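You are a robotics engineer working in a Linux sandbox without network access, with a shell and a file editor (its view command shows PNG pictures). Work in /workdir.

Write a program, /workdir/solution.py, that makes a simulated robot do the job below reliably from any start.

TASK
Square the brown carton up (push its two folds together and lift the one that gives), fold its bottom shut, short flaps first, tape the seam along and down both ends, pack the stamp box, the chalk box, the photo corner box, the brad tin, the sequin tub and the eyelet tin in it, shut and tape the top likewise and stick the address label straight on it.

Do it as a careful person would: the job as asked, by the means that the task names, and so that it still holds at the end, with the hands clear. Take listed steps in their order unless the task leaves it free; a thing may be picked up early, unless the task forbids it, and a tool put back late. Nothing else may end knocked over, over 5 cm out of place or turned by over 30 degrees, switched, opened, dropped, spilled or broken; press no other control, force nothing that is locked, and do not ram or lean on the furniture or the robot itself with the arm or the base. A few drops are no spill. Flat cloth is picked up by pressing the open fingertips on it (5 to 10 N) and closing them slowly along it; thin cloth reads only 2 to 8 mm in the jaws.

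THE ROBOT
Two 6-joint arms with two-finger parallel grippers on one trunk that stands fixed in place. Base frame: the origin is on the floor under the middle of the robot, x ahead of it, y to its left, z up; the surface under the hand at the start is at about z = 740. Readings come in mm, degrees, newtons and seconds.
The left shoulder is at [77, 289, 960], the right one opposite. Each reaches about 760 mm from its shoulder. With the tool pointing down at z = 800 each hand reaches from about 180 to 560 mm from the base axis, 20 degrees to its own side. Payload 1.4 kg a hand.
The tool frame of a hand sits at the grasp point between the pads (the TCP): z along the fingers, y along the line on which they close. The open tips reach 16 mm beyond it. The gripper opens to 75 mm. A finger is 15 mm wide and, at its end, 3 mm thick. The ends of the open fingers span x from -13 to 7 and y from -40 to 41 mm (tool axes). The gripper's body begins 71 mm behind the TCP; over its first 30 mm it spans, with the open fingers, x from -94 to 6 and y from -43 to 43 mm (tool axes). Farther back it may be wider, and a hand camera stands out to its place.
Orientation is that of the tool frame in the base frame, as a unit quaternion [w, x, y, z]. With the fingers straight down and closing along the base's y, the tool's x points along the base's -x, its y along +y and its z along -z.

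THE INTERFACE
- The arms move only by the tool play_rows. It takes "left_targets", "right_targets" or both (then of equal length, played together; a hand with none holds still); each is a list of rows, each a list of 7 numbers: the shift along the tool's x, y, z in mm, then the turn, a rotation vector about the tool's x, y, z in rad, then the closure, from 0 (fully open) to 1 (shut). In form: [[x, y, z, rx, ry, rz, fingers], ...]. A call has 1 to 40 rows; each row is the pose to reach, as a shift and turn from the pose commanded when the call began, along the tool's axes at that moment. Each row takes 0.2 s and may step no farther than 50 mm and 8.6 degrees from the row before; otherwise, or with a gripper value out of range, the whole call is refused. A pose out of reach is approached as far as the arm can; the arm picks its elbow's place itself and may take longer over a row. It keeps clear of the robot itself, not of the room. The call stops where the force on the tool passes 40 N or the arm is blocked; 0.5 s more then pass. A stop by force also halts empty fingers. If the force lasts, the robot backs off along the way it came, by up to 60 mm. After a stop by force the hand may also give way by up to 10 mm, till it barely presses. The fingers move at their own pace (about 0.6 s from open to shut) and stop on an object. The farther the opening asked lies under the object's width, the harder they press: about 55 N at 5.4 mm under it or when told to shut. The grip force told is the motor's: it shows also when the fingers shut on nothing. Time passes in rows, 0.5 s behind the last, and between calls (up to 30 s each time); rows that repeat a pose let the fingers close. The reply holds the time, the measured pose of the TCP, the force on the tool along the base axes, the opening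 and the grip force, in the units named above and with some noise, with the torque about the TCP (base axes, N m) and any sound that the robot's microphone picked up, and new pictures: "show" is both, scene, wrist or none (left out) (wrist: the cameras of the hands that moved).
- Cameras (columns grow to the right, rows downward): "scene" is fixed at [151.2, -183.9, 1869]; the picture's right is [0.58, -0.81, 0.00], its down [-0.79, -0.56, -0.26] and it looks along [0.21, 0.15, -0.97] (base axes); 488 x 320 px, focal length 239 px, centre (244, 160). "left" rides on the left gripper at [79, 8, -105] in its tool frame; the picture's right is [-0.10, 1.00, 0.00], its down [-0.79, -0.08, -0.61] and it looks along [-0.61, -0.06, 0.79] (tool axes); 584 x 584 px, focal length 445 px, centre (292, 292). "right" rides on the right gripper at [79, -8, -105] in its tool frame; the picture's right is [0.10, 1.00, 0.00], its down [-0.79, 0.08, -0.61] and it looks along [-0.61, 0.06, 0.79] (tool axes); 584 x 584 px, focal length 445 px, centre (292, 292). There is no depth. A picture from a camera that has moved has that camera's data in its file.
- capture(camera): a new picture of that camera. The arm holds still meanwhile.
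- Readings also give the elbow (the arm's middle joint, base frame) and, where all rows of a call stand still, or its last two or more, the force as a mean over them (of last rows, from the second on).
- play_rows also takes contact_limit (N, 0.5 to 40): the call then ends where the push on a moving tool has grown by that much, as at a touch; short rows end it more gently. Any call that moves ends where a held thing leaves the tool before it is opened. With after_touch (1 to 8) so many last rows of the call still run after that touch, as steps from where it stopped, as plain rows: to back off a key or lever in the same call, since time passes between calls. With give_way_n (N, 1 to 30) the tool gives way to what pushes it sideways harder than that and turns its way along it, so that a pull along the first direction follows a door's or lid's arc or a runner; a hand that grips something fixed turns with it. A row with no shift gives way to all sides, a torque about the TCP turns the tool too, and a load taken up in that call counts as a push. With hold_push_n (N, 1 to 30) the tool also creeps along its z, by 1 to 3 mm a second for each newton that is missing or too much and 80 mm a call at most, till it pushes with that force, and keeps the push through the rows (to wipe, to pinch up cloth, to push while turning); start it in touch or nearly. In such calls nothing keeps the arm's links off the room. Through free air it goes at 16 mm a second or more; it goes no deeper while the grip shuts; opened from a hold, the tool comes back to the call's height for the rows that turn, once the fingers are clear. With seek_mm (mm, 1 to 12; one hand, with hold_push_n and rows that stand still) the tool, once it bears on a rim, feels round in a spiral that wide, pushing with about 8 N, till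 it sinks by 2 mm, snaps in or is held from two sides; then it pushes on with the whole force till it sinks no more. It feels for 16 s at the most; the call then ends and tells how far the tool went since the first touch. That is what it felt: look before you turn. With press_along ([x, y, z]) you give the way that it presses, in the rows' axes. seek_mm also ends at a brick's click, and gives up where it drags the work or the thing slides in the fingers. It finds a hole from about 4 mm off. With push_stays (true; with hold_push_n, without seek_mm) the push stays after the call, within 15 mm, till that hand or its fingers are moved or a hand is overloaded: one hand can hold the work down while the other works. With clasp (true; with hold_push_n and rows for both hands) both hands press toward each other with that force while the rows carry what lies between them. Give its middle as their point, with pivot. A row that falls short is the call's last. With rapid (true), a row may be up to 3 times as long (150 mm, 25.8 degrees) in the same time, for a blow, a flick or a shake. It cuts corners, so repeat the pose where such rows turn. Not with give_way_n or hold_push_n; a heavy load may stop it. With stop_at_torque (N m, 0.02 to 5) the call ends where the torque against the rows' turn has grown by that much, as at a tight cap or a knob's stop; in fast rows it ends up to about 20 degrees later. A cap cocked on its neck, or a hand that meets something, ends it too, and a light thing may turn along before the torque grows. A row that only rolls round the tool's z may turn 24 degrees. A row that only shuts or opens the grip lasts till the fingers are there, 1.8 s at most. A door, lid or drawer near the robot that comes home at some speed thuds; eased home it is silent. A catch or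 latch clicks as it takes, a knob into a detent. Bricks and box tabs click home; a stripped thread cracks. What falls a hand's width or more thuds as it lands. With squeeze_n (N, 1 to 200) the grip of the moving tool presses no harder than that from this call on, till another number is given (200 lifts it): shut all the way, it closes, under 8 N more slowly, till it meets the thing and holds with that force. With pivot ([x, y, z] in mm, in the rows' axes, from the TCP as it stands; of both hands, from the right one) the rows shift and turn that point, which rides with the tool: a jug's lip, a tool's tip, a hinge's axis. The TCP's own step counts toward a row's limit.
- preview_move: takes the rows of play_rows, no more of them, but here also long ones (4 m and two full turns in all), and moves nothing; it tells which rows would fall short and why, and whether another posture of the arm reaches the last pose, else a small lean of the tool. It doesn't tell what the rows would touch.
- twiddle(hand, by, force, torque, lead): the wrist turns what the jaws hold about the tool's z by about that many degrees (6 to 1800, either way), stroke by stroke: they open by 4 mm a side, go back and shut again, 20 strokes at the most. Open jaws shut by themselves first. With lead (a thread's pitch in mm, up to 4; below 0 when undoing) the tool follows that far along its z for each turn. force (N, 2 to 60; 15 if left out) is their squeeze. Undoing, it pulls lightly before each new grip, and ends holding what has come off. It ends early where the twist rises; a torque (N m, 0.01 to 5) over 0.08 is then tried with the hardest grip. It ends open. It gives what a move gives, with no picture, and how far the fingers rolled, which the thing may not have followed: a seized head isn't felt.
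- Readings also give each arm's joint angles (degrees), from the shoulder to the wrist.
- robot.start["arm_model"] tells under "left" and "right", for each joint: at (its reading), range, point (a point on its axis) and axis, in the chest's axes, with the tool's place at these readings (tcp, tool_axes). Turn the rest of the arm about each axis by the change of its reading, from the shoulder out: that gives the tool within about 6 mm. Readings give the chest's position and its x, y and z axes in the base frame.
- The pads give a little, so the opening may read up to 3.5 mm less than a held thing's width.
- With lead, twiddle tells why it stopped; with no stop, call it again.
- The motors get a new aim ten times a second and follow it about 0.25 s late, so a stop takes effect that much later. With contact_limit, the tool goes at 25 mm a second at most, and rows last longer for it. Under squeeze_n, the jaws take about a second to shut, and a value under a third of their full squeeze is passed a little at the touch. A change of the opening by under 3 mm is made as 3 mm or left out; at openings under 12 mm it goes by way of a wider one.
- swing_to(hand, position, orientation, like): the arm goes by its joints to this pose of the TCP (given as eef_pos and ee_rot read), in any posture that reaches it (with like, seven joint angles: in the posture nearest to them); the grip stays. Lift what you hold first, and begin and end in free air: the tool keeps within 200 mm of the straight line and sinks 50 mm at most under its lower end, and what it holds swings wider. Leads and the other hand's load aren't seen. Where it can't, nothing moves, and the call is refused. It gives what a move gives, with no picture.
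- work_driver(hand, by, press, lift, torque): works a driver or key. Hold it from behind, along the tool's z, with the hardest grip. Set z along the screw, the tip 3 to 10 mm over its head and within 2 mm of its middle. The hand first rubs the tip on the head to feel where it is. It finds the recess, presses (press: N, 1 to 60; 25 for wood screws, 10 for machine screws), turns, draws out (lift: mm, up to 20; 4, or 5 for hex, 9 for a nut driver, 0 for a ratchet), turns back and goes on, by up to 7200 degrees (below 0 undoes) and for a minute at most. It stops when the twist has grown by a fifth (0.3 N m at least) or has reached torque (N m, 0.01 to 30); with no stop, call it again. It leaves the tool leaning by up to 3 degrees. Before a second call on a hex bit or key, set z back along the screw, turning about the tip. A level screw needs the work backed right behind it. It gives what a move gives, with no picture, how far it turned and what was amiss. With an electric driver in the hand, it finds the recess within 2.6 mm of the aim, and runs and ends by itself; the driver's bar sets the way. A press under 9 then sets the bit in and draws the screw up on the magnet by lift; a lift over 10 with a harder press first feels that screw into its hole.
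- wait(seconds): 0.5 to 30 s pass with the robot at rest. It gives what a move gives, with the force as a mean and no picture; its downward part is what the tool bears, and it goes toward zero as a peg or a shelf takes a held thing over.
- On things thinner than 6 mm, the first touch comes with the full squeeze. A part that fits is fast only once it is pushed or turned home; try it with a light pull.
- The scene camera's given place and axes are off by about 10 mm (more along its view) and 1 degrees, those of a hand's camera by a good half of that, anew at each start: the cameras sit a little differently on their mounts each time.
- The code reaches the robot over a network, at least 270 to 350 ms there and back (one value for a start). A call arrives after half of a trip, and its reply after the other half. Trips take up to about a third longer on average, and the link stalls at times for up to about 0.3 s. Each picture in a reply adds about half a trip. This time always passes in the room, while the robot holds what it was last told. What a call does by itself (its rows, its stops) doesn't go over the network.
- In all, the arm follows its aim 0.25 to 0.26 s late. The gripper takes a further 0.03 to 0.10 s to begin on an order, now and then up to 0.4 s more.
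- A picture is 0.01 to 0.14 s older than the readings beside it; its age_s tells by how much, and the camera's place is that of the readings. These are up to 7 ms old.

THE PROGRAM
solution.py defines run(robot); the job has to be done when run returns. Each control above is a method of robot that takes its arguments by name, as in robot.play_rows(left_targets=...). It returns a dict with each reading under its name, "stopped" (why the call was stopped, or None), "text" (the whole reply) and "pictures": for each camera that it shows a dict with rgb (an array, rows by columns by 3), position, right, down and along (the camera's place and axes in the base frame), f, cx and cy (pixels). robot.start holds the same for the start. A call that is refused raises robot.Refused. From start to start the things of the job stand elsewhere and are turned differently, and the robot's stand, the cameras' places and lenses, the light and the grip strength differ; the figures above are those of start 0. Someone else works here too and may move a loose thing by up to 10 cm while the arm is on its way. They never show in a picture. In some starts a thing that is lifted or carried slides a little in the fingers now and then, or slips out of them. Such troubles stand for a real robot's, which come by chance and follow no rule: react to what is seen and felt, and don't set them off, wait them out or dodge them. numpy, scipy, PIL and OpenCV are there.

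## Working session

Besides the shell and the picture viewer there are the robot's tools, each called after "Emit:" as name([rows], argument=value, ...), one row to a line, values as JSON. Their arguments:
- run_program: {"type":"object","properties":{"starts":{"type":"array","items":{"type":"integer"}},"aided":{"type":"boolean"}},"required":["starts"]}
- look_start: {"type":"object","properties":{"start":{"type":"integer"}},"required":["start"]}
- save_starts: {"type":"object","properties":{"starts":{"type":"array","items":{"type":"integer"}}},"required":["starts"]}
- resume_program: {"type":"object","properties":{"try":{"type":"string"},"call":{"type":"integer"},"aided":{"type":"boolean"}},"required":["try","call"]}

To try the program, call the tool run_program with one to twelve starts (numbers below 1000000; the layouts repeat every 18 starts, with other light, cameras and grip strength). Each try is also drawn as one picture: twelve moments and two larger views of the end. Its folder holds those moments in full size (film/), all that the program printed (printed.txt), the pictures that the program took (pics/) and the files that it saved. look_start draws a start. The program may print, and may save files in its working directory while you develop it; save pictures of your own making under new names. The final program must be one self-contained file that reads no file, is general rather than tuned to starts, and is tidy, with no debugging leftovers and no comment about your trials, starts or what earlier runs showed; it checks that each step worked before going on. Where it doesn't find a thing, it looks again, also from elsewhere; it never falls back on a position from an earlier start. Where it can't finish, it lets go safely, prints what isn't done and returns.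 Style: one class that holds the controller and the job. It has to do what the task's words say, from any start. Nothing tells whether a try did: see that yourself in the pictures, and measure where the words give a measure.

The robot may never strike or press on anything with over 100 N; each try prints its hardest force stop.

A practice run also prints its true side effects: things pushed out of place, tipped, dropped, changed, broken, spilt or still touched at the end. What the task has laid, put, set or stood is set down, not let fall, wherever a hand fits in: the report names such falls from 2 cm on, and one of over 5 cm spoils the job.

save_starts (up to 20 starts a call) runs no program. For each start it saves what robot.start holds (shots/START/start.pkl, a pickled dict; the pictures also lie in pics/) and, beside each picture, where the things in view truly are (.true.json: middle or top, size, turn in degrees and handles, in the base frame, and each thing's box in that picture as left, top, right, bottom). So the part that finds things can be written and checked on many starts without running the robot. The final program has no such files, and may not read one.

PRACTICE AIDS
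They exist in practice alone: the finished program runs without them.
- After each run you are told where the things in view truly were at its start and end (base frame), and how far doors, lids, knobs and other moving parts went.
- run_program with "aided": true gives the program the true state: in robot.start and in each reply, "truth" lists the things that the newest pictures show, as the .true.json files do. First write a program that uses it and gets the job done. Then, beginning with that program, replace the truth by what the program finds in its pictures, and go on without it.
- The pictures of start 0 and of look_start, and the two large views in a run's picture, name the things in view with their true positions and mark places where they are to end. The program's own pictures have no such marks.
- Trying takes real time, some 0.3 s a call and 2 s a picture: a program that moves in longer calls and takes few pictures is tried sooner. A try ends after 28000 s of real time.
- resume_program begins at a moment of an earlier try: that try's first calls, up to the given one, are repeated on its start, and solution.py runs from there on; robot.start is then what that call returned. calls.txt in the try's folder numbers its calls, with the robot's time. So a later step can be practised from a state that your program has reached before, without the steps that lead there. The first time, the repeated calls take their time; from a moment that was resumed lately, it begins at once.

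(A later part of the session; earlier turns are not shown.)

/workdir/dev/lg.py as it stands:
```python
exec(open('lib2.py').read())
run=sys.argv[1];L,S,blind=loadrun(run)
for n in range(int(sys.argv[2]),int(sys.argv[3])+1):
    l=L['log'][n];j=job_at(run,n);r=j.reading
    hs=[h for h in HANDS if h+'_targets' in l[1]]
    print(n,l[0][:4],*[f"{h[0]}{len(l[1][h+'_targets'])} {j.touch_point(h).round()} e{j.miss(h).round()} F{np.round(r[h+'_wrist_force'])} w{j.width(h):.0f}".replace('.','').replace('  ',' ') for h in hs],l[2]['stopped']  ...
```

```bash
cd /workdir; cat src/d_motion.py
```

```text
# ---------------------------------------------------------------------- the joints

# A joint comes to rest behind its command, and yields to a load in its servo and in its gear (N mm per rad).
FRICTION_LAG = np.radians([0.28, 0.05, 1.05, 1.2, 1.0, 0.85])
DROOP = np.radians([0.0, -0.17, -0.18, 0.0, 0.0, 0.0])
BACKLASH = np.radians([0.12, 0.1, 0.04, 0.19, 0.2, 0.13])
SERVO_STIFFNESS = vec(80, 80, 80, 10, 10, 10) * 1000
GEAR_STIFFNESS = vec(570, 570, 570, 130, 130, 130) * 1000
LONGEST_LEAD = 62.0
NO_PUSH = np.zeros(3)

# What a hand is told: the TCP's place and axes, the closure, and the force that it is to exert.
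Aim = namedtuple("Aim", "p R grip push", defaults=(None,) * 4)
# What a hand holds, in the tool frame: the thing's own origin and axes, its balls, its weight and where that acts.
Held = namedtuple("Held", "name width origin axes balls weight centre")
NOTHING = Held(None, 0.0, np.zeros(3), np.eye(3), NO_BALLS, 0.0, np.zeros(3))


def lag_limit(q):
    """How far a command leads a moving joint; the shoulder's friction grows with the arm's reach."""
    lever = 5.4 * UPPER_ARM * np.sin(q[1]) + 3.7 * (FOREARM @ [np.cos(q[1] + q[2]), np.sin(q[1] + q[2])] + 20)
    return FRICTION_LAG + BACKLASH + np.radians([0, abs(lever) / 1000, 0, 0, 0, 0])


class Trouble(Exception):
    """A step of the job has failed."""


class Job:
    """The controller of both arms and the steps of the job."""

    def __init__(self, robot):
        self.robot = robot
        self.reading = dict(robot.start)
        self.random = np.random.default_rng(0)
        self.arm = dict(RATED)
        self.command = {hand: self.joints(hand) for hand in HANDS}
        self.lag = {hand: np.zeros(6) for hand in HANDS}
        self.trim = {hand: np.zeros(6) for hand in HANDS}
        self.held = {hand: NOTHING for hand in HANDS}
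        self.contact = {hand: FINGERTIP for hand in HANDS}
        self.aim = {hand: Aim(*self.pose(hand), 0.0, NO_PUSH) for hand in HANDS}
        self.blocks = {"table": Block(vec(500, 0, TABLE - 100), np.eye(3), vec(900, 1500, 100))}
        self.mount, self.blind, self.cast = {}, {}, {}
        self.doubts = None
        self.mat = self.box = self.gun_home = self.label = self.taping_place = None
        self.steering = np.zeros(3)

    # ---------------------------------------------------------------- readings

    def read_pose(self, hand):
        w, x, y, z = self.reading[hand + "_ee_rot"]
        return vec(*self.reading[hand + "_eef_pos"]), Rotation.from_quat([x, y, z, w]).as_matrix()

    def joints(self, hand):
        """The motors' angles; the tool's pose tells them more finely than their own readings."""
        q = inverse(RATED[hand], *self.read_pose(hand))[0]
        told = np.array(self.reading[hand + "_joint angles"])[[0, 1, 3, 4, 5, 6]] - [0, 0, 90, 0, 90, 0]
        told = np.radians(told * ([-1, 1, 1, 1, 1, -1] if hand == "left" else [1, 1, 1, 1, -1, 1]))
        return q if np.abs(q - told).max() < 0.004 else told

    def flex(self, hand, q):
        """How far the links sag behind the motors under their own weight and a held thing's."""
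        weight, centre = self.held[hand][-2:]
        own = torques(RATED[hand], q, vec(-20, 0, -90), -8 * Z) * [0, 0, 0, 1, 1, 1] + [0, 9000 * np.sin(q[1]), 0, 0, 0, 0]
        return (own + torques(RATED[hand], q, centre, -weight * Z)) / GEAR_STIFFNESS

    def links(self, hand):
        q = self.joints(hand)
        return q + self.flex(hand, q) - BACKLASH * np.clip(self.lag[hand] / lag_limit(q), -1, 1)

    def pose(self, hand):
        """Where the tool truly is, as far as the calibration tells."""
        return forward(self.arm[hand], self.links(hand))[:2]

    def touch_point(self, hand):
        p, R = self.pose(hand)
        return p + R @ self.contact[hand]

    def miss(self, hand):
        """From where the tool's point of contact is aimed to where it is."""
        aim = self.aim[hand]
        return self.touch_point(hand) - aim.p - aim.R @ self.contact[hand]

    def width(self, hand):
        return self.reading[hand + "_width"]

    def heard(self, sound):
        return any(sound in line for line in self.reading["text"].splitlines() if line.startswith("heard"))

    def note(self, reply):
        self.reading.update(reply)
        return reply

    def pause(self, seconds):
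        for _ in range(int(np.ceil(seconds / 30))):
            self.note(self.robot.wait(seconds=min(seconds, 30)))

    # ------------------------------------------------------------------ motion

    def give(self, hand, q, lag, push):
        """The share of a push for which the command may lead the tool without counting as blocked, and that lead."""
        p, _, points, axes = forward(self.arm[hand], q)
        shares, shift = np.linspace(1, 0, 21), torques(self.arm[hand], q, self.contact[hand], push) / SERVO_STIFFNESS
        lengths = np.linalg.norm((lag + np.outer(shares, shift)) @ cross(axes, p - points), axis=1)
        share = shares[np.argmax(lengths < LONGEST_LEAD + 3.3 * np.linalg.norm(push))]
        return share, share * shift

    def lead(self, hand, q, lag, push):
        """The command that brings the links to q against their friction, the held load and a push."""
        weight, centre = self.held[hand][-2:]
        bear = torques(self.arm[hand], q, centre, weight * Z) / SERVO_STIFFNESS
        return q - self.flex(hand, q) + lag + DROOP + self.trim[hand] + bear + self.give(hand, q, lag, push)[1]

    def anchor(self, hand):
        """Takes the place where a free hand has come to rest as its aim, so that the next move makes up for the miss."""
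        q = self.links(hand)
        self.aim[hand] = Aim(*self.pose(hand), *self.aim[hand][2:])
        miss = self.command[hand] - self.lead(hand, q, self.lag[hand], self.aim[hand].push)
        self.trim[hand] = np.clip(self.trim[hand] + miss, -0.03, 0.03)

    def adopt(self, hand, command):
        self.command[hand] = command
        self.lag[hand] = np.clip(command - self.joints(hand), -lag_limit(command), lag_limit(command))
        self.trim[hand] = np.zeros(6)
        self.aim[hand] = Aim(*self.pose(hand), self.aim[hand].grip, NO_PUSH)

    def commands(self, hand, path):
        """The command, the lag and the aim of each row of a path, after those of the present."""
        arm, lag = self.arm[hand], self.lag[hand]
        rows, before = [(self.command[hand], lag, self.aim[hand])], inverse(arm, *self.aim[hand][:2])[0]
        for aim in path:
            q, room = inverse(arm, aim.p, aim.R)
            if room < -2 or gap_to_robot(arm, arm_balls(arm, q, hand_balls(aim.grip))) < -3:
                raise Trouble(f"the {hand} hand cannot reach {np.round(aim.p)}")
            lag = np.clip(lag + 5 * (q - before), -lag_limit(q), lag_limit(q))
            rows.append((np.clip(self.lead(hand, q, lag, aim.push), *(JOINT_RANGE + [0.01, -0.01]).T), lag, aim))
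            before = q
        return rows

    @staticmethod
    def split_long_rows(rows):
        split = {hand: own[:1] for hand, own in rows.items()}
        for i in range(1, len(next(iter(rows.values())))):
            parts = 1
            for hand, own in rows.items():
                (pa, Ra), (pb, Rb) = (forward(RATED[hand], own[k][0])[:2] for k in (i - 1, i))
                parts = max(parts, int(max(np.linalg.norm(pb - pa) / 47, angle_between(Ra, Rb) / 8.1)) + 1)
            for (hand, own), k in product(rows.items(), range(1, parts + 1)):
                split[hand].append((own[i - 1][0] + (own[i][0] - own[i - 1][0]) * k / parts, *own[i][1:]))
        return split

    def play(self, paths, **options):
        """Plays aims, one a row, leading each joint by its friction and its load."""
        rows = self.split_long_rows({hand: self.commands(hand, path) for hand, path in paths.items()})
        for first in range(1, len(next(iter(rows.values()))), 40):
            targets = {}
            for hand, own in rows.items():
                p0, R0 = forward(RATED[hand], self.command[hand])[:2]
                poses = [(*forward(RATED[hand], command)[:2], aim.grip) for command, _, aim in own[first:first + 40]]
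                targets[hand + "_targets"] = [[*(p - p0) @ R0, *rotvec(R0.T @ R), grip] for p, R, grip in poses]
            try:
                reply = self.note(self.robot.play_rows(**targets, **options))
            except self.robot.Refused as refusal:
                raise Trouble(f"a move was refused ({refusal})")
            stop = reply["stopped"] or "out of reach" in reply["text"] and "a pose was out of reach"
            for hand, own in rows.items():
                played = own[first - 1:first + 40]
                self.command[hand], self.lag[hand], self.aim[hand] = played[-1]
                if stop:
                    self.recover_command(hand, played)
            if stop:
                for hand in HANDS if "now the measured one" in reply["text"] else ():
                    self.adopt(hand, self.joints(hand))
                raise Trouble(f"a move was stopped ({stop})")

    def recover_command(self, hand, played):
        """After a stop the command lies on the rows' line, as far along as the tool got."""
        here = self.read_pose(hand)

        def distance(row):
            p, R = forward(RATED[hand], row[0])[:2]
            return np.hypot(np.linalg.norm(p - here[0]), angle_between(R, here[1]))
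        line = [(a[0] + part * (b[0] - a[0]), b[2]) for a, b in zip(played, played[1:]) for part in np.linspace(0, 1, 25)]
        command, self.aim[hand] = min(line, key=distance)
        self.adopt(hand, command)

    def move(self, ways, speed=150.0, rest=1, arcs=False, exact=False, **options):
        """Moves each hand through its waypoints (the fields of Aim; None keeps a value), all hands together.

        The way between two waypoints is straight, or with arcs straight in the joints' angles.
        With exact, the hands begin in free air and make up for what they have missed so far.
        """
        for hand in ways if exact else ():
            self.anchor(hand)
        now, paths = {hand: self.aim[hand] for hand in ways}, {hand: [] for hand in ways}
        for i in range(max(len(way) for way in ways.values())):
            goal, steps = {}, 1
            for hand, way in ways.items():
                a = now[hand]
                b = goal[hand] = Aim(*(old if new is None else new for old, new in zip(a, Aim(*way[min(i, len(way) - 1)]))))
                length = max(np.linalg.norm(b.p - a.p), 5 * angle_between(b.R, a.R) * min(1.0, speed / 100))
                steps = max(steps, int(np.ceil(max(length / (0.2 * speed), np.linalg.norm(b.push - a.push) / 3))))
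            for hand in ways:
                a, b, arm = now[hand], goal[hand], self.arm[hand]
                qa, qb, twist = inverse(arm, a.p, a.R)[0], inverse(arm, b.p, b.R)[0], np.degrees(rotvec(b.R @ a.R.T))
                for part in np.arange(1, steps + 1) / steps:
                    straight = a.p + part * (b.p - a.p), turn(twist, part) @ a.R
                    pose = forward(arm, qa + part * (qb - qa))[:2] if arcs and part < 1 else straight
                    paths[hand].append(Aim(*pose, b.grip, a.push + part * (b.push - a.push)))
            now = goal
        self.play({hand: path + path[-1:] * rest for hand, path in paths.items()}, **options)

    def go(self, hand, *waypoints, **options):
        self.move({hand: waypoints}, **options)

    def both(self, *stages, **options):
        """Moves the hands together through stages, each of which holds the left one's aim and the right one's."""
        self.move(dict(zip(HANDS, zip(*stages))), **options)

    def grip(self, hand, closure, **options):
        self.go(hand, Aim(grip=closure), rest=5, **options)

    # -------------------------------------------------------------- free space

    def body(self, hand):
        aim = self.aim[hand]
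        tool = np.vstack([hand_balls(aim.grip), self.held[hand].balls])
        return arm_balls(self.arm[hand], inverse(self.arm[hand], aim.p, aim.R)[0], tool)

    def obstacles(self, ignore=()):
        return stacked([block for name, block in self.blocks.items() if not name.startswith(ignore)])

    def gauge(self, hand, grip, ignore=(), alone=False):
        """A function of a hand's joint angles that tells how clear it is of all things and, unless alone, of the other arm."""
        own, theirs = np.vstack([hand_balls(grip), self.held[hand].balls]), self.body(OTHER[hand])
        blocks = self.obstacles(ignore)

        def gap(q):
            balls = arm_balls(self.arm[hand], q, own)
            return min(gap_to_blocks(balls, blocks), gap_to_robot(self.arm[hand], balls), np.inf if alone else gap_between(balls, theirs) - 15)
        return gap

    def room(self, hand, grip, ignore=(), alone=False):
        """A function of a hand's pose that tells the room around it; below 0 where it touches or is out of reach."""
        gap = self.gauge(hand, grip, ignore, alone)

        def room(p, R, *_):
            q, reach = inverse(self.arm[hand], p, R)
            return min(gap(q), 3 * reach) if reach > 0 else 3 * reach - 10
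        return room

    def travel(self, hand, p, R, grip=None, speed=200.0):
        """Takes a hand through free air to a pose, round whatever is in the way; its fingers open only there."""
        arm, now = self.arm[hand], self.aim[hand]
        grip = now.grip if grip is None else grip
        start, (goal, reach) = inverse(arm, now.p, now.R)[0], inverse(arm, p, R)
        if reach < 0:
            raise Trouble(f"the {hand} hand cannot reach {np.round(p)}")
        way = find_way(start, goal, self.gauge(hand, now.grip), self.random)
        if way is None:
            raise Trouble(f"the {hand} hand finds no way to {np.round(p)}")
        self.trim[hand] = np.zeros(6)
        waypoints = [Aim(*forward(arm, q)[:2], max(grip, now.grip), NO_PUSH) for q in way[1:]]
        self.go(hand, *waypoints, Aim(grip=grip), speed=speed, rest=4 if grip < now.grip else 2, arcs=True)
```

```bash
cd /workdir/dev; python3 lg.py 114_start1 153 174 | cut -c1-200; grep -h "B.*T" ../runs/114_start[2-6]/dev.txt | wc -l; for k in 2 3 4 5 6; do echo == $k; grep -v "^    " ../runs/114_start$k/dev.txt | cut -c1-130 | sed -n '/stand_up/,/fold_long_flaps [0-9]/p'; done
```

```text
153 capt 
154 play l12 [258 341 949] e[-1 1 0] F[ 0 -1 3] w75 
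155 play r11 [ 322  77 1024] e[0 0 0] F[-3 -8 -4] w45 
156 play r5 [342 93 981] e[-4 -0 3] F[-1 0 3] w45 
157 play r6 [343 93 980] e[-3 -0 2] F[1 5 8] w3 
158 play r18 [375 40 983] e[ 11 -22 19] F[-1 -2 20] w8 
159 play r5 [375 42 980] e[ 11 -19 16] F[-3 -2 20] w7 
160 play r9 [353 84 983] e[0 2 7] F[ -7 -10 -5] w3 
161 play r6 [352 83 983] e[-1 1 6] F[-6 -8 -3] w38 
162 play r5 [ 332  57 1033] e[-1 1 6] F[-2 0 -5] w38 
163 play r11 [ 302 -120 1010] e[0 0 0] F[-1 1 4] w45 
164 play r5 [349 -99 973] e[-0 -4 -5] F[-6 -1 -1] w45 
165 play r6 [349 -98 974] e[-0 -3 -4] F[-5 -2 0] w2 
166 play r18 [326 -24 985] e[-4 40 21] F[-5 -4 15] w4 
167 play r5 [327 -25 978] e[-4 38 14] F[-4 -2 16] w3 
168 play r9 [348 -84 977] e[ 5 -0 0] F[ 2 5 -1] w3 
169 play r6 [345 -86 973] e[ 2 -2 -4] F[3 4 2] w37 
170 play r5 [ 312 -100 996] e[ 4 -1 -1] F[ 4 -0 -5] w37 
171 play l13 [ 259 157 1057] e[ 1 -1 1] F[ 1 0 -4] w75 
172 play r12 [ 247 -137 1064] e[-1 1 0] F[-4 -2 -6] w74 
173 capt 
174 capt 
109
== 2
In stand_up, the right hand cannot reach [ 127. -116. 1081.].
  [114] box [397.  11. -94.  89.] [0. 0. 0. 0.] q0.99 err[-0.9 -1.5  0. ] 0.1 W88/92 B0/-0/-/0 T-/-/-/0
  [126] box [385.  15. -88.  88.] [0. 0. 0. 0.] q0.97 err[-1.   1.6 -1. ] 0.7 W88/92 B0/-0/0/0 T1/-/-/-
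stand_up 105-126
  [137] box [397.   5. -59.  83.] [0. 0. 0. 0.] q0.99 err[ 1.7 -1.1 -1. ] 0.8 W83/97 B0/-0/0/0 T1/-/0/-
  [156] box [397.   0. -57.  82.] [11.  0. 10.  0.] q0.98 err[ 1.7 -0.7 -1. ] 0.7 W83/97 B14/15/-2/-1 T1/-/1/-
  [166] box [408.  -5. -54.  86.] [85.  0. 85.  0.] q0.97 err[ 2.4 -1.8 -1. ] 1.5 W88/92 B78/82/-1/-1 T1/-/1/-
fold_short_flaps 126-166
  [177] box [402.  -0.  27.  88.] [85.  0. 85.  0.] q0.97 err[ 1.5  0.5 -1. ] 0.0 W88/92 B78/82/-1/-1 T1/-/-/1
  [198] box [405.  -1.  25.  89.] [85.  4. 85.  6.] q0.98 err[-0.7 -3.5 -1. ] 0.2 W89/91 B78/82/8/8 T-2/-/-/2
In fold_long_flaps, a flap has not taken its crease.
  [207] box [402.  -1.  26.  88.] [85.  5. 85.  6.] q0.96 err[-4.5 -4.6 -1. ] 0.9 W89/91 B78/82/8/8 T-2/-/-/2
  [228] box [408.  -2.  22.  90.] [85.  5. 85.  8.] q0.98 err[-1.7 -4.2 -1. ] -1.1 W90/90 B78/82/9/10 T-4/-/-/4
In fold_long_flaps, a flap has not taken its crease.
  [237] box [406.  -0.  23.  89.] [85.  8. 85.  7.] q0.97 err[-3.4 -2.4 -1. ] -0.2 W90/90 B78/82/9/10 T-4/-/-/-
  [248] box [403.   3.  26.  90.] [85.  5. 85.  7.] q0.97 err[ 0.7 -3.7 -1. ] -0.6 W89/91 B78/81/9/8 T-4/-/-/4
  [269] box [401.   4.  29.  89.] [85.  7. 85.  9.] q0.97 err[-1.2 -2.5 -1. ] 0.6 W89/91 B79/81/10/10 T-3/-/-/3
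In fold_long_flaps, a flap has not taken its crease.
  [278] box [401.   3.  29.  88.] [85.  8. 85. 11.] q0.97 err[-2.6 -4.7 -1. ] 0.6 W89/91 B79/81/10/10 T-3/-/-/3
  [291] box [403.  -2.  30.  87.] [85.  8. 85.  9.] q0.96 err[-6.1 -3.6 -1. ] 0.1 W89/91 B80/82/10/10 T-4/-/-/4
  [311] box [405.  -5.  28.  89.] [85. 53. 85. 53.] q0.95 err[-3.7 -2.1 -1. ] -0.1 W90/90 B87/87/53/53 T-4/-/-/2
fold_long_flaps 166-311
== 3
stand_up 134-146
  [157] box [395.   9. -59.  85.] [0. 0. 0. 0.] q0.93 err[-3.2 -1.4 -1. ] 1.0 W85/95 B0/0/-1/0 T-/-/-/-
  [176] box [399.  10. -57.  84.] [17.  0. 13.  0.] q0.99 err[-0.6  0.6 -1. ] 0.6 W84/- B14/15/-2/-1 T1/-/-/-
  [186] box [407.   8. -57.  86.] [85.  0. 85.  0.] q0.98 err[-2.   1.2 -1. ] 0.2 W88/92 B82/81/-1/-1 T-/-/-/-
fold_short_flaps 146-186
  [197] box [384.  13.  28.  87.] [85.  0. 85.  0.] q0.98 err[-0.9  0.3 -1. ] -0.0 W88/92 B82/81/-1/0 T1/-/-/-
  [218] box [388.  15.  27.  89.] [85. 12. 85. 17.] q0.98 err[-2.7 -1.9 -1. ] 0.5 W89/91 B83/83/15/14 T-1/-/-/-
  [235] box [388.  14.  27.  91.] [85. 53. 85. 53.] q0.96 err[-1.7  0.7 -1. ] -0.3 W90/90 B88/88/53/53 T-1/-/-/-
fold_long_flaps 186-235
== 4
stand_up 112-124
  [135] box [396.   3. -61.  83.] [0. 0. 0. 0.] q0.98 err[-1.3 -1.3 -1. ] -0.6 W82/- B0/0/0/0 T1/-/-/-
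  [154] box [401.   2. -60.  82.] [11.  0. 12.  0.] q0.99 err[ 0.4 -0.5 -1. ] 0.7 W82/- B14/15/-1/-1 T1/-/-/-
  [164] box [410.  -2. -58.  87.] [85.  0. 85.  0.] q0.96 err[ 0.  -0.2 -1. ] 0.7 W88/92 B80/83/-1/-1 T-/-/-/-
fold_short_flaps 124-164
  [175] box [400.  11.  24.  88.] [85.  0. 85.  0.] q0.98 err[-0.9  1.  -1. ] -0.4 W88/92 B80/83/-1/-1 T1/-/-/-
  [196] box [406.  15.  23.  89.] [85. 11. 85. 10.] q0.97 err[-1.2 -2.  -1. ] -0.0 W89/91 B82/83/13/12 T-1/-/-/-
  [213] box [407.  17.  21.  90.] [85. 53. 85. 53.] q0.95 err[-2.8  0.  -1. ] -0.5 W90/90 B87/87/53/53 T-/-/-/9
fold_long_flaps 164-213
== 5
stand_up 159-171
  [182] box [396.   8. -60.  85.] [0. 0. 0. 0.] q0.98 err[-1.  -1.7 -1. ] -0.4 W83/- B0/0/-0/0 T1/-/-/-
  TEXT 189 right hand out of reach, approached as far as the arm can: row 1 (row 1: the arm can't take that pose from this posture
In fold_short_flaps, a move was stopped (a pose was out of reach).
  [198] box [397.   8. -59.  83.] [14.  0.  0.  0.] q0.99 err[ 2.2  1.  -1. ] 1.0 W84/96 B0/14/-0/-2 T-/-/-/-
  [210] box [399.   8. -58.  82.] [14.  0. 13.  0.] q0.99 err[ 2.   0.6 -1. ] 1.8 W83/- B14/14/-2/-1 T1/-/-/-
  [220] box [401.   3. -59.  88.] [85.  0. 85.  0.] q0.97 err[-2.1  0.2 -1. ] -0.2 W88/- B81/80/-1/-1 T1/-/-/-
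fold_short_flaps 171-220
  [231] box [392.   4.  26.  87.] [85.  0. 85.  0.] q0.98 err[-0.6  0.4 -1. ] 1.0 W88/92 B81/80/-1/0 T1/-/-/-
  [252] box [407.   5.  25.  88.] [85.  8. 85.  9.] q0.98 err[-0.4  0.4 -1. ] -0.2 W89/91 B81/80/9/9 T-1/-/-/-
  [270] box [409.  -6.  25.  90.] [85. 27. 85. 28.] q0.97 err[-0.1 -0.7 -1. ] 1.2 W90/90 B85/85/28/29 T-1/-/-/-
In fold_long_flaps, the long flaps spring back too far.
  [279] box [408.  -3.  25.  90.] [85. 30. 85. 28.] q0.92 err[-1.6  2.2 -1. ] 0.6 W90/90 B85/85/28/29 T-1/-/-/-
  [290] box [399.   5.  27.  90.] [85. 29. 85. 25.] q0.98 err[-0.8  0.8 -1. ] -0.1 W90/90 B84/85/25/28 T-/-/-/-
  [305] box [403.   1.  29.  90.] [85. 53. 85. 53.] q0.97 err[ 4.9  0.1 -1. ] 2.6 W90/90 B87/87/50/53 T-/-/-/-
fold_long_flaps 220-305
== 6
stand_up 92-104
  [115] box [400.   5. -59.  84.] [0. 0. 0. 0.] q0.99 err[-0.   0.5 -1. ] 1.0 W84/- B0/0/-0/0 T1/-/-/-
  [134] box [403.   6. -57.  82.] [14.  0. 14.  0.] q0.99 err[ 0.7  0.8 -1. ] 1.6 W83/- B14/15/-2/-1 T1/-/-/-
  [144] box [413.   4. -56.  85.] [85.  0. 85.  0.] q0.97 err[ 1.7  1.4 -1. ] 2.3 W88/- B82/82/-1/-1 T1/-/-/-
fold_short_flaps 104-144
  [155] box [408.  22.  29.  88.] [85.  0. 85.  0.] q0.98 err[ 0.3  1.8 -1. ] 0.2 W88/92 B82/82/-1/0 T-/-/-/-
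  [176] box [410.  22.  29.  89.] [85. 13. 85. 13.] q0.98 err[-0.8 -2.4 -1. ] -0.1 W89/91 B82/82/14/14 T-1/-/-/-
  [194] box [411.  18.  27.  91.] [85. 53. 85. 53.] q0.96 err[-0.2 -0.7 -1. ] -0.6 W90/90 B88/88/53/53 T-1/-/-/-
fold_long_flaps 144-194
```

```bash
cd /workdir/dev; python3 lg.py 114_start6 155 194 | grep -v capt | cut -c1-200; echo; python3 lg.py 114_start5 232 270 | grep -v capt| cut -c1-200
```

```text
156 play l16 [259 339 948] e[ 1 -1 -1] F[ 1 -2 4] w75 
157 play r10 [ 341  79 1023] e[0 0 0] F[-5 -9 -5] w46 
158 play r5 [371 96 982] e[0 2 4] F[-3 -2 2] w46 
159 play r6 [372 96 979] e[1 2 1] F[-5 -4 0] w3 
160 play r18 [397 47 982] e[ 9 -16 19] F[ 0 0 15] w4 
161 play r5 [391 52 964] e[ 3 -10  0] F[-4 -2 8] w3 
162 play r9 [379 87 981] e[2 4 4] F[ -8 -10 -6] w3 
163 play r6 [379 87 981] e[3 4 5] F[0 1 1] w38 
164 play r5 [ 359  60 1035] e[3 3 8] F[-1 1 -4] w38 
165 play r13 [ 323 -118 1006] e[0 0 0] F[3 5 4] w45 
166 play r5 [366 -96 979] e[-2 -2 1] F[-7 -3 -2] w45 
167 play r6 [367 -96 980] e[-2 -1 2] F[-6 -4 -0] w3 
168 play r18 [347 -32 977] e[-4 30 13] F[-3 -3 14] w4 
169 play r5 [349 -47 964] e[-1 15 -0] F[ 1 1 11] w3 
170 play r9 [364 -81 980] e[2 2 4] F[4 5 1] w3 
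171 play r6 [362 -82 977] e[0 0 1] F[3 5 0] w37 
172 play r4 [ 329 -95 1004] e[3 1 7] F[ 3 1 -1] w37 
173 play l14 [ 283 152 1061] e[-0 0 1] F[ 0 0 -6] w75 
174 play r12 [ 268 -136 1062] e[-2 1 -0] F[-4 -0 -5] w74 
177 play l17 [362 112 993] e[ 0 -0 -1] F[ 5 -4 3] w0 
178 play r10 [457 -69 987] e[0 0 0] F[-10 -1 -3] w0 
179 play l5 [373 91 991] e[-2 2 0] F[-4 5 -4] w0 r5 [445 -44 996] e[0 1 5] F[11 1 4] w0 
180 play l6 [384 75 985] e[-1 4 -0] F[-6 10 -2] w0 r6 [436 -31 992] e[ 1 -5 6] F[12 -3 5] w0 
181 play l5 [388 75 977] e[-1 13 -3] F[-8 11 1] w0 r5 [441 -30 988] e[ 11 -12  8] F[13 -5 7] w0 
182 play l4 [390 73 975] e[-1 14 -3] F[-8 12 1] w0 r4 [439 -27 986] e[ 10 -12  8] F[13 -4 7] w0 
183 play l4 [392 67 971] e[ 0 10 -5] F[-7 10 1] w0 r4 [433 -19 981] e[ 5 -6 5] F[ 9 -3 4] w0 
184 play l5 [395 61 964] e[-0 10 -5] F[-4 9 2] w0 r5 [428 -10 973] e[ 4 -4 4] F[11 -2 6] w0 
185 play l5 [399 54 955] e[-0 10 -5] F[-6 9 3] w0 r5 [424 -3 962] e[ 4 -3 3] F[11 -0 6] w0 
186 play l5 [401 49 942] e[-1 11 -5] F[-5 8 2] w0 r5 [422  1 951] e[ 5 -4 4] F[10 1 6] w0 
187 play l5 [402 48 928] e[-2 12 -4] F[-2 6 7] w0 r5 [421  4 934] e[ 5 -5 2] F[8 2 6] w0 
188 play l4 [404 45 927] e[-0 10 3] F[-2 3 13] w0 r4 [422  2 928] e[ 7 -8 4] F[ 5 -1 7] w0 
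189 wait 
190 play l13 [ 366 105 1011] e[ 0 -1 2] F[ 4 -5 2] w0 r13 [ 455 -60 1014] e[1 1 5] F[-10 -1 -4] w0 
191 play l22 [ 296 145 1069] e[0 1 0] F[-1 5 -5] w75 
192 play r12 [ 280 -125 1062] e[-0 -2 1] F[4 2 4] w75 

232 play l13 [255 338 949] e[-3 -2 -0] F[2 0 4] w74 
233 play r10 [ 335  73 1021] e[0 0 0] F[ -5 -10 -6] w45 
234 play r5 [362 80 985] e[2 0 7] F[ 5 10 5] w45 
235 play r6 [363 80 983] e[3 1 5] F[ 6 10 4] w2 
236 play r18 [386 24 982] e[ 11 -22 18] F[ 2 -1 19] w8 
237 play r5 [386 25 977] e[ 10 -21 13] F[-2 -1 18] w7 
238 play r9 [374 72 984] e[9 5 8] F[-8 -8 -5] w2 
239 play r6 [370 67 979] e[ 4 -0 2] F[-5 -8 -4] w37 
240 play r5 [ 350  45 1031] e[6 2 4] F[-0 -0 -4] w37 
241 play r12 [ 293 -134 1009] e[0 0 0] F[-1 2 2] w45 
242 play r6 [ 344 -117 986] e[-1 -7 8] F[-2 2 4] w45 
243 play r6 [ 344 -116 986] e[-1 -6 8] F[-2 0 5] w2 
244 play r18 [330 -45 989] e[ 1 32 25] F[-4 -5 15] w4 
245 play r5 [330 -49 984] e[ 1 28 20] F[-3 -1 16] w4 
246 play r9 [ 343 -101 987] e[ 3 -3 10] F[3 6 2] w2 
247 play r6 [ 341 -102 984] e[ 1 -4 8] F[3 4 1] w37 
248 play r4 [ 306 -111 1001] e[ 3 -1 3] F[ 2 -2 -4] w37 
249 play l18 [ 276 121 1075] e[ 1 0 -0] F[ 1 1 -4] w74 
250 play r14 [ 258 -143 1066] e[1 6 8] F[-4 -2 -6] w74 
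253 play l21 [364 107 993] e[0 3 1] F[-4 4 -2] w0 
254 play r14 [451 -94 989] e[-0 0 0] F[-12 -0 -5] w0 
255 play l5 [374 79 988] e[-2 -0 -3] F[-6 5 -4] w0 r5 [ 441 -72 1000] e[ 2 -2 8] F[12 0 4] w0 
256 play l6 [382 63 984] e[-2 3 -4] F[-8 10 0] w0 r6 [431 -58 994] e[ 0 -8 6] F[11 -4 5] w0 
257 play l5 [384 66 970] e[ -5 15 -13] F[-7 12 -0] w0 r5 [433 -57 990] e[ 7 -16  7] F[12 -5 6] w0 
258 play l4 [384 65 970] e[ -5 16 -12] F[-8 13 2] w0 r4 [433 -56 990] e[ 8 -17  8] F[10 -8 7] w0 
259 play l4 [384 64 970] e[ -6 17 -11] F[-9 13 2] w0 r4 [432 -55 989] e[ 7 -17  8] F[11 -7 8] w0 
260 play l4 [384 64 970] e[ -6 17 -11] F[-9 14 3] w0 r4 [432 -54 989] e[ 7 -17  9] F[10 -9 7] w0 
261 play l4 [385 62 969] e[ -5 16 -11] F[-9 15 4] w0 r4 [431 -53 989] e[ 7 -17  9] F[11 -9 8] w0 
262 play l4 [385 61 969] e[ -6 16 -10] F[-10 16  5] w0 r4 [430 -52 987] e[ 7 -17  9] F[ 9 -9 8] w0 
263 play l4 [386 59 968] e[ -6 16 -10] F[-9 15 6] w0 r4 [431 -50 984] e[ 8 -16  6] F[ 11 -10  8] w0 
264 play l4 [387 56 966] e[ -5 14 -10] F[-8 15 8] w0 r4 [429 -47 981] e[ 7 -15  5] F[10 -9 10] w0 
265 wait 
266 play l13 [ 368  87 1008] e[-1 -5 -1] F[ 4 -4 3] w0 r13 [ 448 -83 1015] e[ 3 -1 6] F[-12 -1 -6] w0 
267 play l26 [ 287 125 1070] e[ 0 1 -0] F[-1 4 -5] w75 
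268 play r13 [ 264 -139 1066] e[ 0 7 10] F[2 3 4] w75 
```

```bash
cd /workdir/dev; python3 lg.py 114_start1 133 140 | grep -v capt | cut -c1-200; python3 lg.py 114_start2 157 164 | grep -v capt| cut -c1-200;  python3 lg.py 114_start6 135 142 | grep -v capt| cut -c1-200; cat ../src/c_things.py | head -110
```

```text
133 play l7 [331 111 977] e[ 1 -3 -2] F[ 3 -4 2] w0 
134 play r14 [ 465 -111 973] e[ 0 0 -0] F[-4 0 1] w0 
135 play l16 [370 52 892] e[ 19 -16 21] F[-4 3 0] w0 r16 [444 -47 883] e[-0 15 13] F[-10 -3 -0] w0 
136 wait 
137 wait 
138 play l17 [ 341  90 1005] e[-1 2 1] F[-1 -1 -5] w0 r17 [ 454 -80 1008] e[0 2 3] F[-10 -1 -5] w0 
139 play l10 [ 270 145 1061] e[ 4 -1 3] F[-1 3 -5] w74 
140 play r13 [ 268 -149 1068] e[-1 -1 2] F[5 2 5] w75 
157 play l8 [327 114 973] e[-1 1 -5] F[ 4 -4 2] w0 
158 play r15 [ 469 -112 974] e[-0 0 0] F[ 2 -0 3] w0 
159 play l16 [369 45 892] e[ 19 -20 21] F[-4 4 2] w0 r16 [437 -55 879] e[-7 10 8] F[-8 -4 -0] w0 
160 wait 
161 wait 
162 play l17 [ 344  84 1012] e[ 3 -1 7] F[ 1 -2 -4] w0 r17 [ 447 -84 1006] e[-6 1 1] F[-11  1 -6] w0 
163 play l10 [ 259 147 1059] e[1 1 1] F[-2 4 -4] w75 
164 play r15 [ 269 -149 1061] e[-3 -3 -1] F[4 1 4] w75 
135 play l7 [335 113 978] e[-2 -2 -1] F[ 2 -4 4] w0 
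136 play r14 [ 472 -101 976] e[0 0 0] F[-8 1 -2] w0 
137 play l16 [375 56 887] e[ 18 -14 16] F[-4 4 0] w0 r16 [446 -49 880] e[-4 10 9] F[-8 -4 0] w0 
138 wait 
139 wait 
140 play l17 [ 348  91 1003] e[ 1 0 -2] F[-2 -1 -5] w0 r17 [ 456 -81 1006] e[-3 -2 1] F[-11  0 -6] w0 
141 play l10 [ 276 134 1058] e[-2 -1 1] F[-3 5 -6] w75 
142 play r18 [ 284 -127 1071] e[ 1 -1 0] F[4 4 4] w74 


# -------------------------------------------------------------------------- things

def cuboid(*spans):
    return np.array(list(product(*spans)), float)


def drum(x, y, radius, low, high):
    return np.array([vec(x, y, z) + radius * heading(a) for a in range(0, 360, 15) for z in (low, high)])


def placed(parts, x, y, yaw=0.0, z=0.0):
    R = turn(Z, yaw)
    return [part @ R.T + [x, y, z] for part in parts]


# Colours: the least and the most strength of the tint, and its direction with a tolerance.
COLOURS = {"mat": (26, 120, 200, 20), "wood": (12, 29, 300, 28), "card": (30.5, 50, 303, 13), "tape": (50, 190, 301, 11),
           "blue": (35, 190, 127, 20), "purple": (35, 190, 60, 18), "lime": (45, 190, 235, 13), "pink": (30, 90, 19, 13),
           "orange": (66, 190, 303, 9), "yellow": (62, 190, 283, 8), "red": (60, 190, 350, 14)}
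MAT_TINT = vec(-56, -20.5)
MAT_TOP, MAT_HALF = 741.0, vec(159.5, 219.7)
EDGE_BEFORE_MAT, EDGE_BEYOND_MAT, WALL_BESIDE_MAT = 190.0, 560.0, 580.0

# An item's slot lies along and across the carton's seam. The hand that brings it there faces that way along the seam,
# with that tilt, and holds it so far behind its middle.
Item = namedtuple("Item", "colour size slot facing tilt behind")
ITEMS = {"stamp box": Item("blue", vec(78, 46, 30), (-66, 40), 180, 28, 20),
         "chalk box": Item("purple", vec(72, 50, 22), (-68, -26), 180, 28, 20),
         "photo corner box": Item("lime", vec(62, 40, 34), (6, -26), 0, 8, 0),
         "brad tin": Item("orange", vec(52, 52, 24), (66, 40), 0, 40, 0),
         "sequin tub": Item("pink", vec(44, 44, 38), (6, 40), 0, 8, 0),
         "eyelet tin": Item("yellow", vec(48, 48, 30), (68, -30), 0, 42, 0)}


def is_round(name):
    return ITEMS[name].size[0] == ITEMS[name].size[1]


def item_balls(name):
    half = ITEMS[name].size / 2 - 6
    rim = [half[0] * heading(a)[:2] for a in range(0, 360, 30)] if is_round(name) else cuboid((-1, 0, 1), (-1, 1)) * half[:2]
    return np.array([(x, y, z, 6) for x, y in rim for z in (-half[2], half[2])])


# The tape gun's own frame has its origin in the handle's middle; it lies on its side, with x toward the roller.
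GUN_HEIGHT = TABLE + 29
ROLL, ROLLER, GUN_MIDDLE = vec(130, 27, 0), vec(235, -32.5, 0), vec(93.5, 18, 0)
GUN_PARTS = [cuboid((-59, 69), (-10, 10), (-15, 15)), drum(*ROLL[:2], 37, 24, 26)]
GUN_BALLS = np.array([(x, 0, 0, 20) for x in (-45, -15, 15, 45)]
                     + [(*(ROLL + 30 * heading(a))[:2], z, 27) for a in range(0, 360, 45) for z in (-8, 8)]
                     + [(x, y, z, r) for x, y, r in ((235, -32.5, 14), (222, -15, 11), (205, -12, 18)) for z in (-17, 0, 17)])
GUN_WEIGHT = (4.5, vec(90, 12, 0))

LABEL_HALF, FEEDER_HALF = vec(57, 38), vec(59, 60, 37.5)
LABEL_HEIGHT, FEEDER_BEHIND_LABEL = TABLE + 75, 26.0
LABEL_BALLS = np.array([(x, y, z, 12) for x, z in ((20, 0), (45, -10), (65, -25), (80, -45)) for y in (-28, 0, 28)])
LEAFLET_LEAN, LEAFLET_HALF = 25.0, vec(30, 210, 146)

# The carton: where its middle is, which way its seam runs, how it is tipped (a rotation), the angle between
# its walls, and by how much the flaps at its upper and at its lower end are folded in.
Carton = namedtuple("Carton", "x y yaw tipped skew upper lower")
STANDING, ON_SIDE, ON_END = np.eye(3), turn(X, 90), turn(Y, 90)
OPEN, SHUT, FLAT_SKEW, FLAT_SIZE = np.zeros(4), np.full(4, 90.0), 2.0, vec(262, 380)
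HINGE_UP, FLAP, CARTON_FLOOR = vec(47, 51, 47, 51), 80.0, MAT_TOP + 8


def panels(box):
    """A carton's walls and flaps as blocks. Its sides count from the seam's far end to the left; even ones are short."""
    lean = 80 * heading(box.skew)
    folds = np.array([110 * X - lean, 110 * X + lean, -110 * X + lean, -110 * X - lean])
    spans = np.roll(folds, -1, axis=0) - folds
    blocks = {}
    for side, half in enumerate((80, 110, 80, 110)):
        along = spans[side] / (2 * half)
        out = vec(along[1], -along[0], 0)
        middle = folds[side] + half * along + 2 * out
        blocks[f"wall {side}"] = Block(middle, np.array([out, along, Z]).T, vec(2, half, HINGE_UP[side]))
        for name, up, angle in (("upper", Z, box.upper[side]), ("lower", -Z, box.lower[side])):
            c, s = cos(angle), sin(angle)
            axes = np.array([c * out + s * up, along, c * up - s * out]).T
            blocks[f"{name} {side}"] = Block(middle + HINGE_UP[side] * up + FLAP / 2 * axes[:, 2], axes, vec(2, half - 4, FLAP / 2))
    R = turn(Z, box.yaw) @ box.tipped
    depth = max(np.abs(R[2] @ b.axes) @ b.half - R[2] @ b.centre for b in blocks.values())
    middle = vec(box.x, box.y, MAT_TOP + depth)
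    return {"box " + name: Block(middle + R @ b.centre, R @ b.axes, b.half) for name, b in blocks.items()}


def carton_parts(box):
    """The carton's outline as convex parts."""
    points = {name: corners(block) for name, block in panels(box).items()}
    body = [name for name in points if "wall" in name or getattr(box, name.split()[1])[int(name[-1])] > 89]
    return [np.vstack([points.pop(name) for name in body])] + list(points.values())


def middle_of(box):
    blocks = panels(box)
    return (blocks["box wall 0"].centre + blocks["box wall 2"].centre) / 2


def folded(box, sides, angle):
    return box._replace(upper=np.where(np.isin(range(4), sides), angle, box.upper))


def facing(box, yaw):
    """The same standing carton, told with that end of its seam as the far one which points more nearly a given way."""
    near = yaw + wrap(box.yaw - yaw, 180)
    places = 2 * (cos(near - box.yaw) < 0)
    return box._replace(yaw=near, upper=np.roll(box.upper, places), lower=np.roll(box.lower, places))
```

```bash
cd /workdir/dev; cat mk2.sh; cat gs.py; cat dev2.py | cut -c1-240; cat ../src/y_job.py
```

```text
#!/bin/bash
cd /workdir/dev; cat ../src/[a-y]_*.py dev2.py "$@" > /workdir/solution.py; python3 -m py_compile /workdir/solution.py
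def steps_until(j,last,verbose={}):
    for i,(tag,f,*args) in enumerate(j.steps()+[('tidy',j.tidy_up)]):
        if getattr(j,'stage',0)<=i<=last:
            j.stage=i;VERBOSE[0]=verbose.get(i,0)
            if not j.attempt(f,*args):print('FAILED',i,tag);break
            j.stage=i+1
    print('time',j.reading['time'])

import pickle, time, traceback
np.set_printoptions(precision=1,suppress=True,linewidth=170)
A=vec
TUPLES={'Held':Held,'Aim':Aim,'Block':Block,'Arm':Arm,'Carton':Carton,'View':View}
def plain(o):
    if isinstance(o,tuple) and hasattr(o,'_fields'):return ('#',type(o).__name__,[({} if f=='masks' else plain(x)) for f,x in zip(o._fields,o)])
    if isinstance(o,dict):return {k:plain(v) for k,v in o.items()}
    if isinstance(o,(list,tuple)):return type(o)(plain(x) for x in o)
    return o
def rich(o):
    if isinstance(o,tuple) and len(o)==3 and isinstance(o[0],str) and o[0]=='#':return TUPLES[o[1]](*[rich(x) for x in o[2]])
    if isinstance(o,dict):return {k:rich(v) for k,v in o.items()}
    if isinstance(o,(list,tuple)):return type(o)(rich(x) for x in o)
    return o
def dump(j,full=False):return pickle.dumps(plain({k:v for k,v in j.__dict__.items() if k not in('robot','reading') and (full or k!='blind')}))
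class Logged:
    def __init__(s,robot):s.r=robot;s.start=robot.start;s.Refused=robot.Refused;s.log=[('start',{},robot.start)];s.n=0;s.states={};s.fits=[];s.views=[];s.T={}
    def __getattr__(s,name):
        f=getattr(s.r,name)
        def call(**kw):
            s.snap();r=f(**kw);s.n+=1;s.log.append((name,kw,{k:v for k,v in r.items() if k!='pictures'}))
            for t in r.get('truth',[]):s.T[t['name'].replace('brown carton ','').replace('brown ','')]=dict(t,n=s.n)
            ex=[l for l in r['text'].split('\n') if not l.startswith(('stops so far','time','left_','right_','chest','left joints','right joints','pictures'))]
            if ex and name!='capture':print('  TEXT',s.n,' | '.join(ex)[:200])
            return r
        return call
    def snap(s):s.states[s.key()]=dump(s.j)
    def key(s):r=s.j.reading;return (round(r['time'],1),)+tuple(np.round(r['left_eef_pos']))+tuple(np.round(r['right_eef_pos']))
    def save(s):
        s.snap();pickle.dump((s.states,{h:np.packbits(b) for h,b in s.j.blind.items()}),open('states2.pkl','wb'));pickle.dump(dict(log=s.log,views=s.views),open('log.pkl','wb'))
def restore(j,state,blind):
    j.__dict__.update(rich(pickle.loads(state)));j.blind={h:np.unpackbits(b)[:584*584].reshape(584,584)>0 for h,b in blind.items()}
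_snap=Job.snap
def snap(j,hand):
    v=_snap(j,hand)
    if isinstance(j.robot,Logged):j.robot.views.append((j.robot.n,plain(v),dump(j),j.reading.get('truth')))
    return v
Job.snap=snap
def run(robot):
    robot=Logged(robot);j=Job(robot);robot.j=j;j.resumed=False
    if robot.start['time']>0:
        import glob
        k=np.array(robot.key());best=(9,None)
        for f in sorted(glob.glob('/workdir/runs/*/states2.pkl'))[::-1]:
            S,blind=pickle.load(open(f,'rb'))
            for kk,v in S.items():
                d=np.abs(np.array(kk)-k).max()
                if d<best[0]:best=(d,v,blind,f)
            if best[0]<1.1:break
        if best[1] is None:print('NO STATE')
        else:restore(j,*best[1:3]);print('state',best[0],best[3]);j.resumed=True
    try:experiment(j)
    except Exception:print('\n'.join(l for l in traceback.format_exc().split('\n') if not l.startswith('    '))[-700:])
    robot.save()
_fit_box=Job.fit_box
def fit_box(j,V,g,w):
    b,q=_fit_box(j,V,g,w);j.lastq=q
    if q<.9:print(f'    fit n{len(V)} wide{int(w)} q{q:.2f}',vec(*b[:3],b.skew),b.upper)
    return b,q
Job.fit_box=fit_box
def flaps(j):
    T=j.robot.T;f=lambda n:f"{T[n]['now']:.0f}" if n in T and T[n]['n']>j.robot.n-3 else '-'
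    return 'W'+f('left wall')+'/'+f('back wall')+' B'+'/'.join(f(s+' bottom flap') for s in('left','right','front','back'))+' T'+'/'.join(f(s+' top flap') for s in('left','right','front','back'))
_inspect=Job.inspect
def inspect(j,*g):
    _inspect(j,*g);T=j.robot.T;b=j.box;e=''
    if 'carton' in T and T['carton']['n']>j.robot.n-3:
        t=T['carton'];e=min((panels(b)[f'box wall {k}'].centre-t['centre'] for k in(1,3)),key=np.linalg.norm);e=f"err{e} {wrap(b.yaw-t['yaw'],180):.1f}"
    print(f'  [{j.robot.n}] box',vec(*b[:3],b.skew).round(),b.upper.round(),f'q{j.lastq:.2f}',e,flaps(j))
Job.inspect=inspect
def say(j,tag,hands=HANDS):print(f'  [{j.robot.n}] {tag}',*[f"{h[0]} e{j.miss(h).round()} F{np.round(j.reading[h+'_wrist_force'])} w{j.width(h):.0f}" for h in hands])
_attempt=Job.attempt
def attempt(j,step,*a):
    n=j.robot.n
    try:return _attempt(j,step,*a)
    finally:
        if j.robot.n>n:print(f"{step.__name__}{[x for x in a if isinstance(x,str)] or ''} {n}-{j.robot.n}")
Job.attempt=attempt
_play=Job.play
VERBOSE=[0]
def play(j,paths,**k):
    if not VERBOSE[0]:return _play(j,paths,**k)
    try:_play(j,paths,show='scene',**k)
    finally:
        t=j.robot.T.get('carton',{})
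        print(f'  [{j.robot.n}]',*[f"{h[0]}{j.touch_point(h).round()} e{j.miss(h).round()} F{np.round(j.reading[h+'_wrist_force'])}".replace('.','').replace('  ',' ') for h in paths],flaps(j) if VERBOSE[0]>1 else flaps(j).split()[0],*([t['c
Job.play=play

    # ----------------------------------------------------------------- the job

    def let_go(self):
        """Takes all pushes off, opens the fingers unless they carry something, and backs both hands off."""
        for hand in HANDS:
            held = self.held[hand]
            if held.name and self.width(hand) < held.width - 8:
                self.held[hand] = NOTHING
            if not self.held[hand].name:
                self.contact[hand] = FINGERTIP
        try:
            self.move({hand: [Aim(push=NO_PUSH)] for hand in HANDS})
            for hand in HANDS:
                self.adopt(hand, self.command[hand])
                if not self.held[hand].name and self.width(hand) > 2:
                    self.grip(hand, min(self.aim[hand].grip, opening(self.width(hand) + 20)), squeeze_n=200)
                p, R, grip, _ = self.aim[hand]
                room, back = self.room(hand, grip), -R[:, 2]
                shifts = [(0, 0 * Z), (0, 50 * Z), (0, 50 * back), (0, 30 * (back + Z)), (5, 50 * unit(back * [1, 1, 0] + 1e-6))]
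                shift = roomiest(shifts, lambda shift: (room(p + part * shift, R) + 20 * (1 - part) for part in (1, 0.5)))[0]
                self.go(hand, Aim(p + shift), speed=60)
        except Trouble as trouble:
            print(f"While letting go, {trouble}.")

    def attempt(self, step, *args):
        """Does a step, and tells whether it worked; after a trouble it lets go, looks at the carton again and tries anew."""
        for tries in range(4):
            try:
                if tries and self.doubts is not None:
                    self.inspect(self.box, *self.doubts)
                self.doubts = None if self.box is None or step in (self.stick_label, self.tidy_up) else []
                step(*args)
                return True
            except (Trouble, ValueError) as trouble:
                print(f"In {step.__name__}, {trouble}.")
                self.let_go()
        return False

    def tidy_up(self):
        """Puts down what the hands still hold, lays the tape gun back and draws both hands back."""
        for name in filter(self.carrier, ITEMS):
            self.set_aside(name)
        if self.gun_home is not None and (self.carrier("gun") or np.linalg.norm(gun_place(self.blocks["gun"]) - self.gun_home) > 30):
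            self.return_gun()
        for hand in HANDS:
            self.rest(hand)

    def steps(self):
        """The job's steps in their order, each with what it is called and its arguments."""
        closing = lambda end: [(f"folding the {end}'s short flaps", self.fold_short_flaps), (f"folding the {end}'s long flaps", self.fold_long_flaps),
                               (f"taping the {end}", self.tape_seam)]
        return [("finding the things", self.find_things), ("moving the tape gun aside", self.park_gun),
                *[(f"moving the {name} aside", self.clear_away, name) for name in ITEMS],
                ("squaring the carton up", self.square_up), ("standing it bottom up", self.stand_up), *closing("bottom"),
                ("turning it upright", self.turn_upright), ("turning it for packing", self.turn_for_packing),
                *[(f"packing the {name}", self.pack, name) for name in ITEMS], ("looking into the carton", self.check_packing), *closing("top"),
                ("sticking the label on", self.stick_label)]

    def work(self):
        undone = []
        for title, *step in self.steps():
            if undone or not self.attempt(*step):
                undone.append(title)
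        if not self.attempt(self.tidy_up):
            undone.append("tidying up")
        print(f"Not done: {', '.join(undone)}." if undone else "The carton is packed, taped and labelled.")
```

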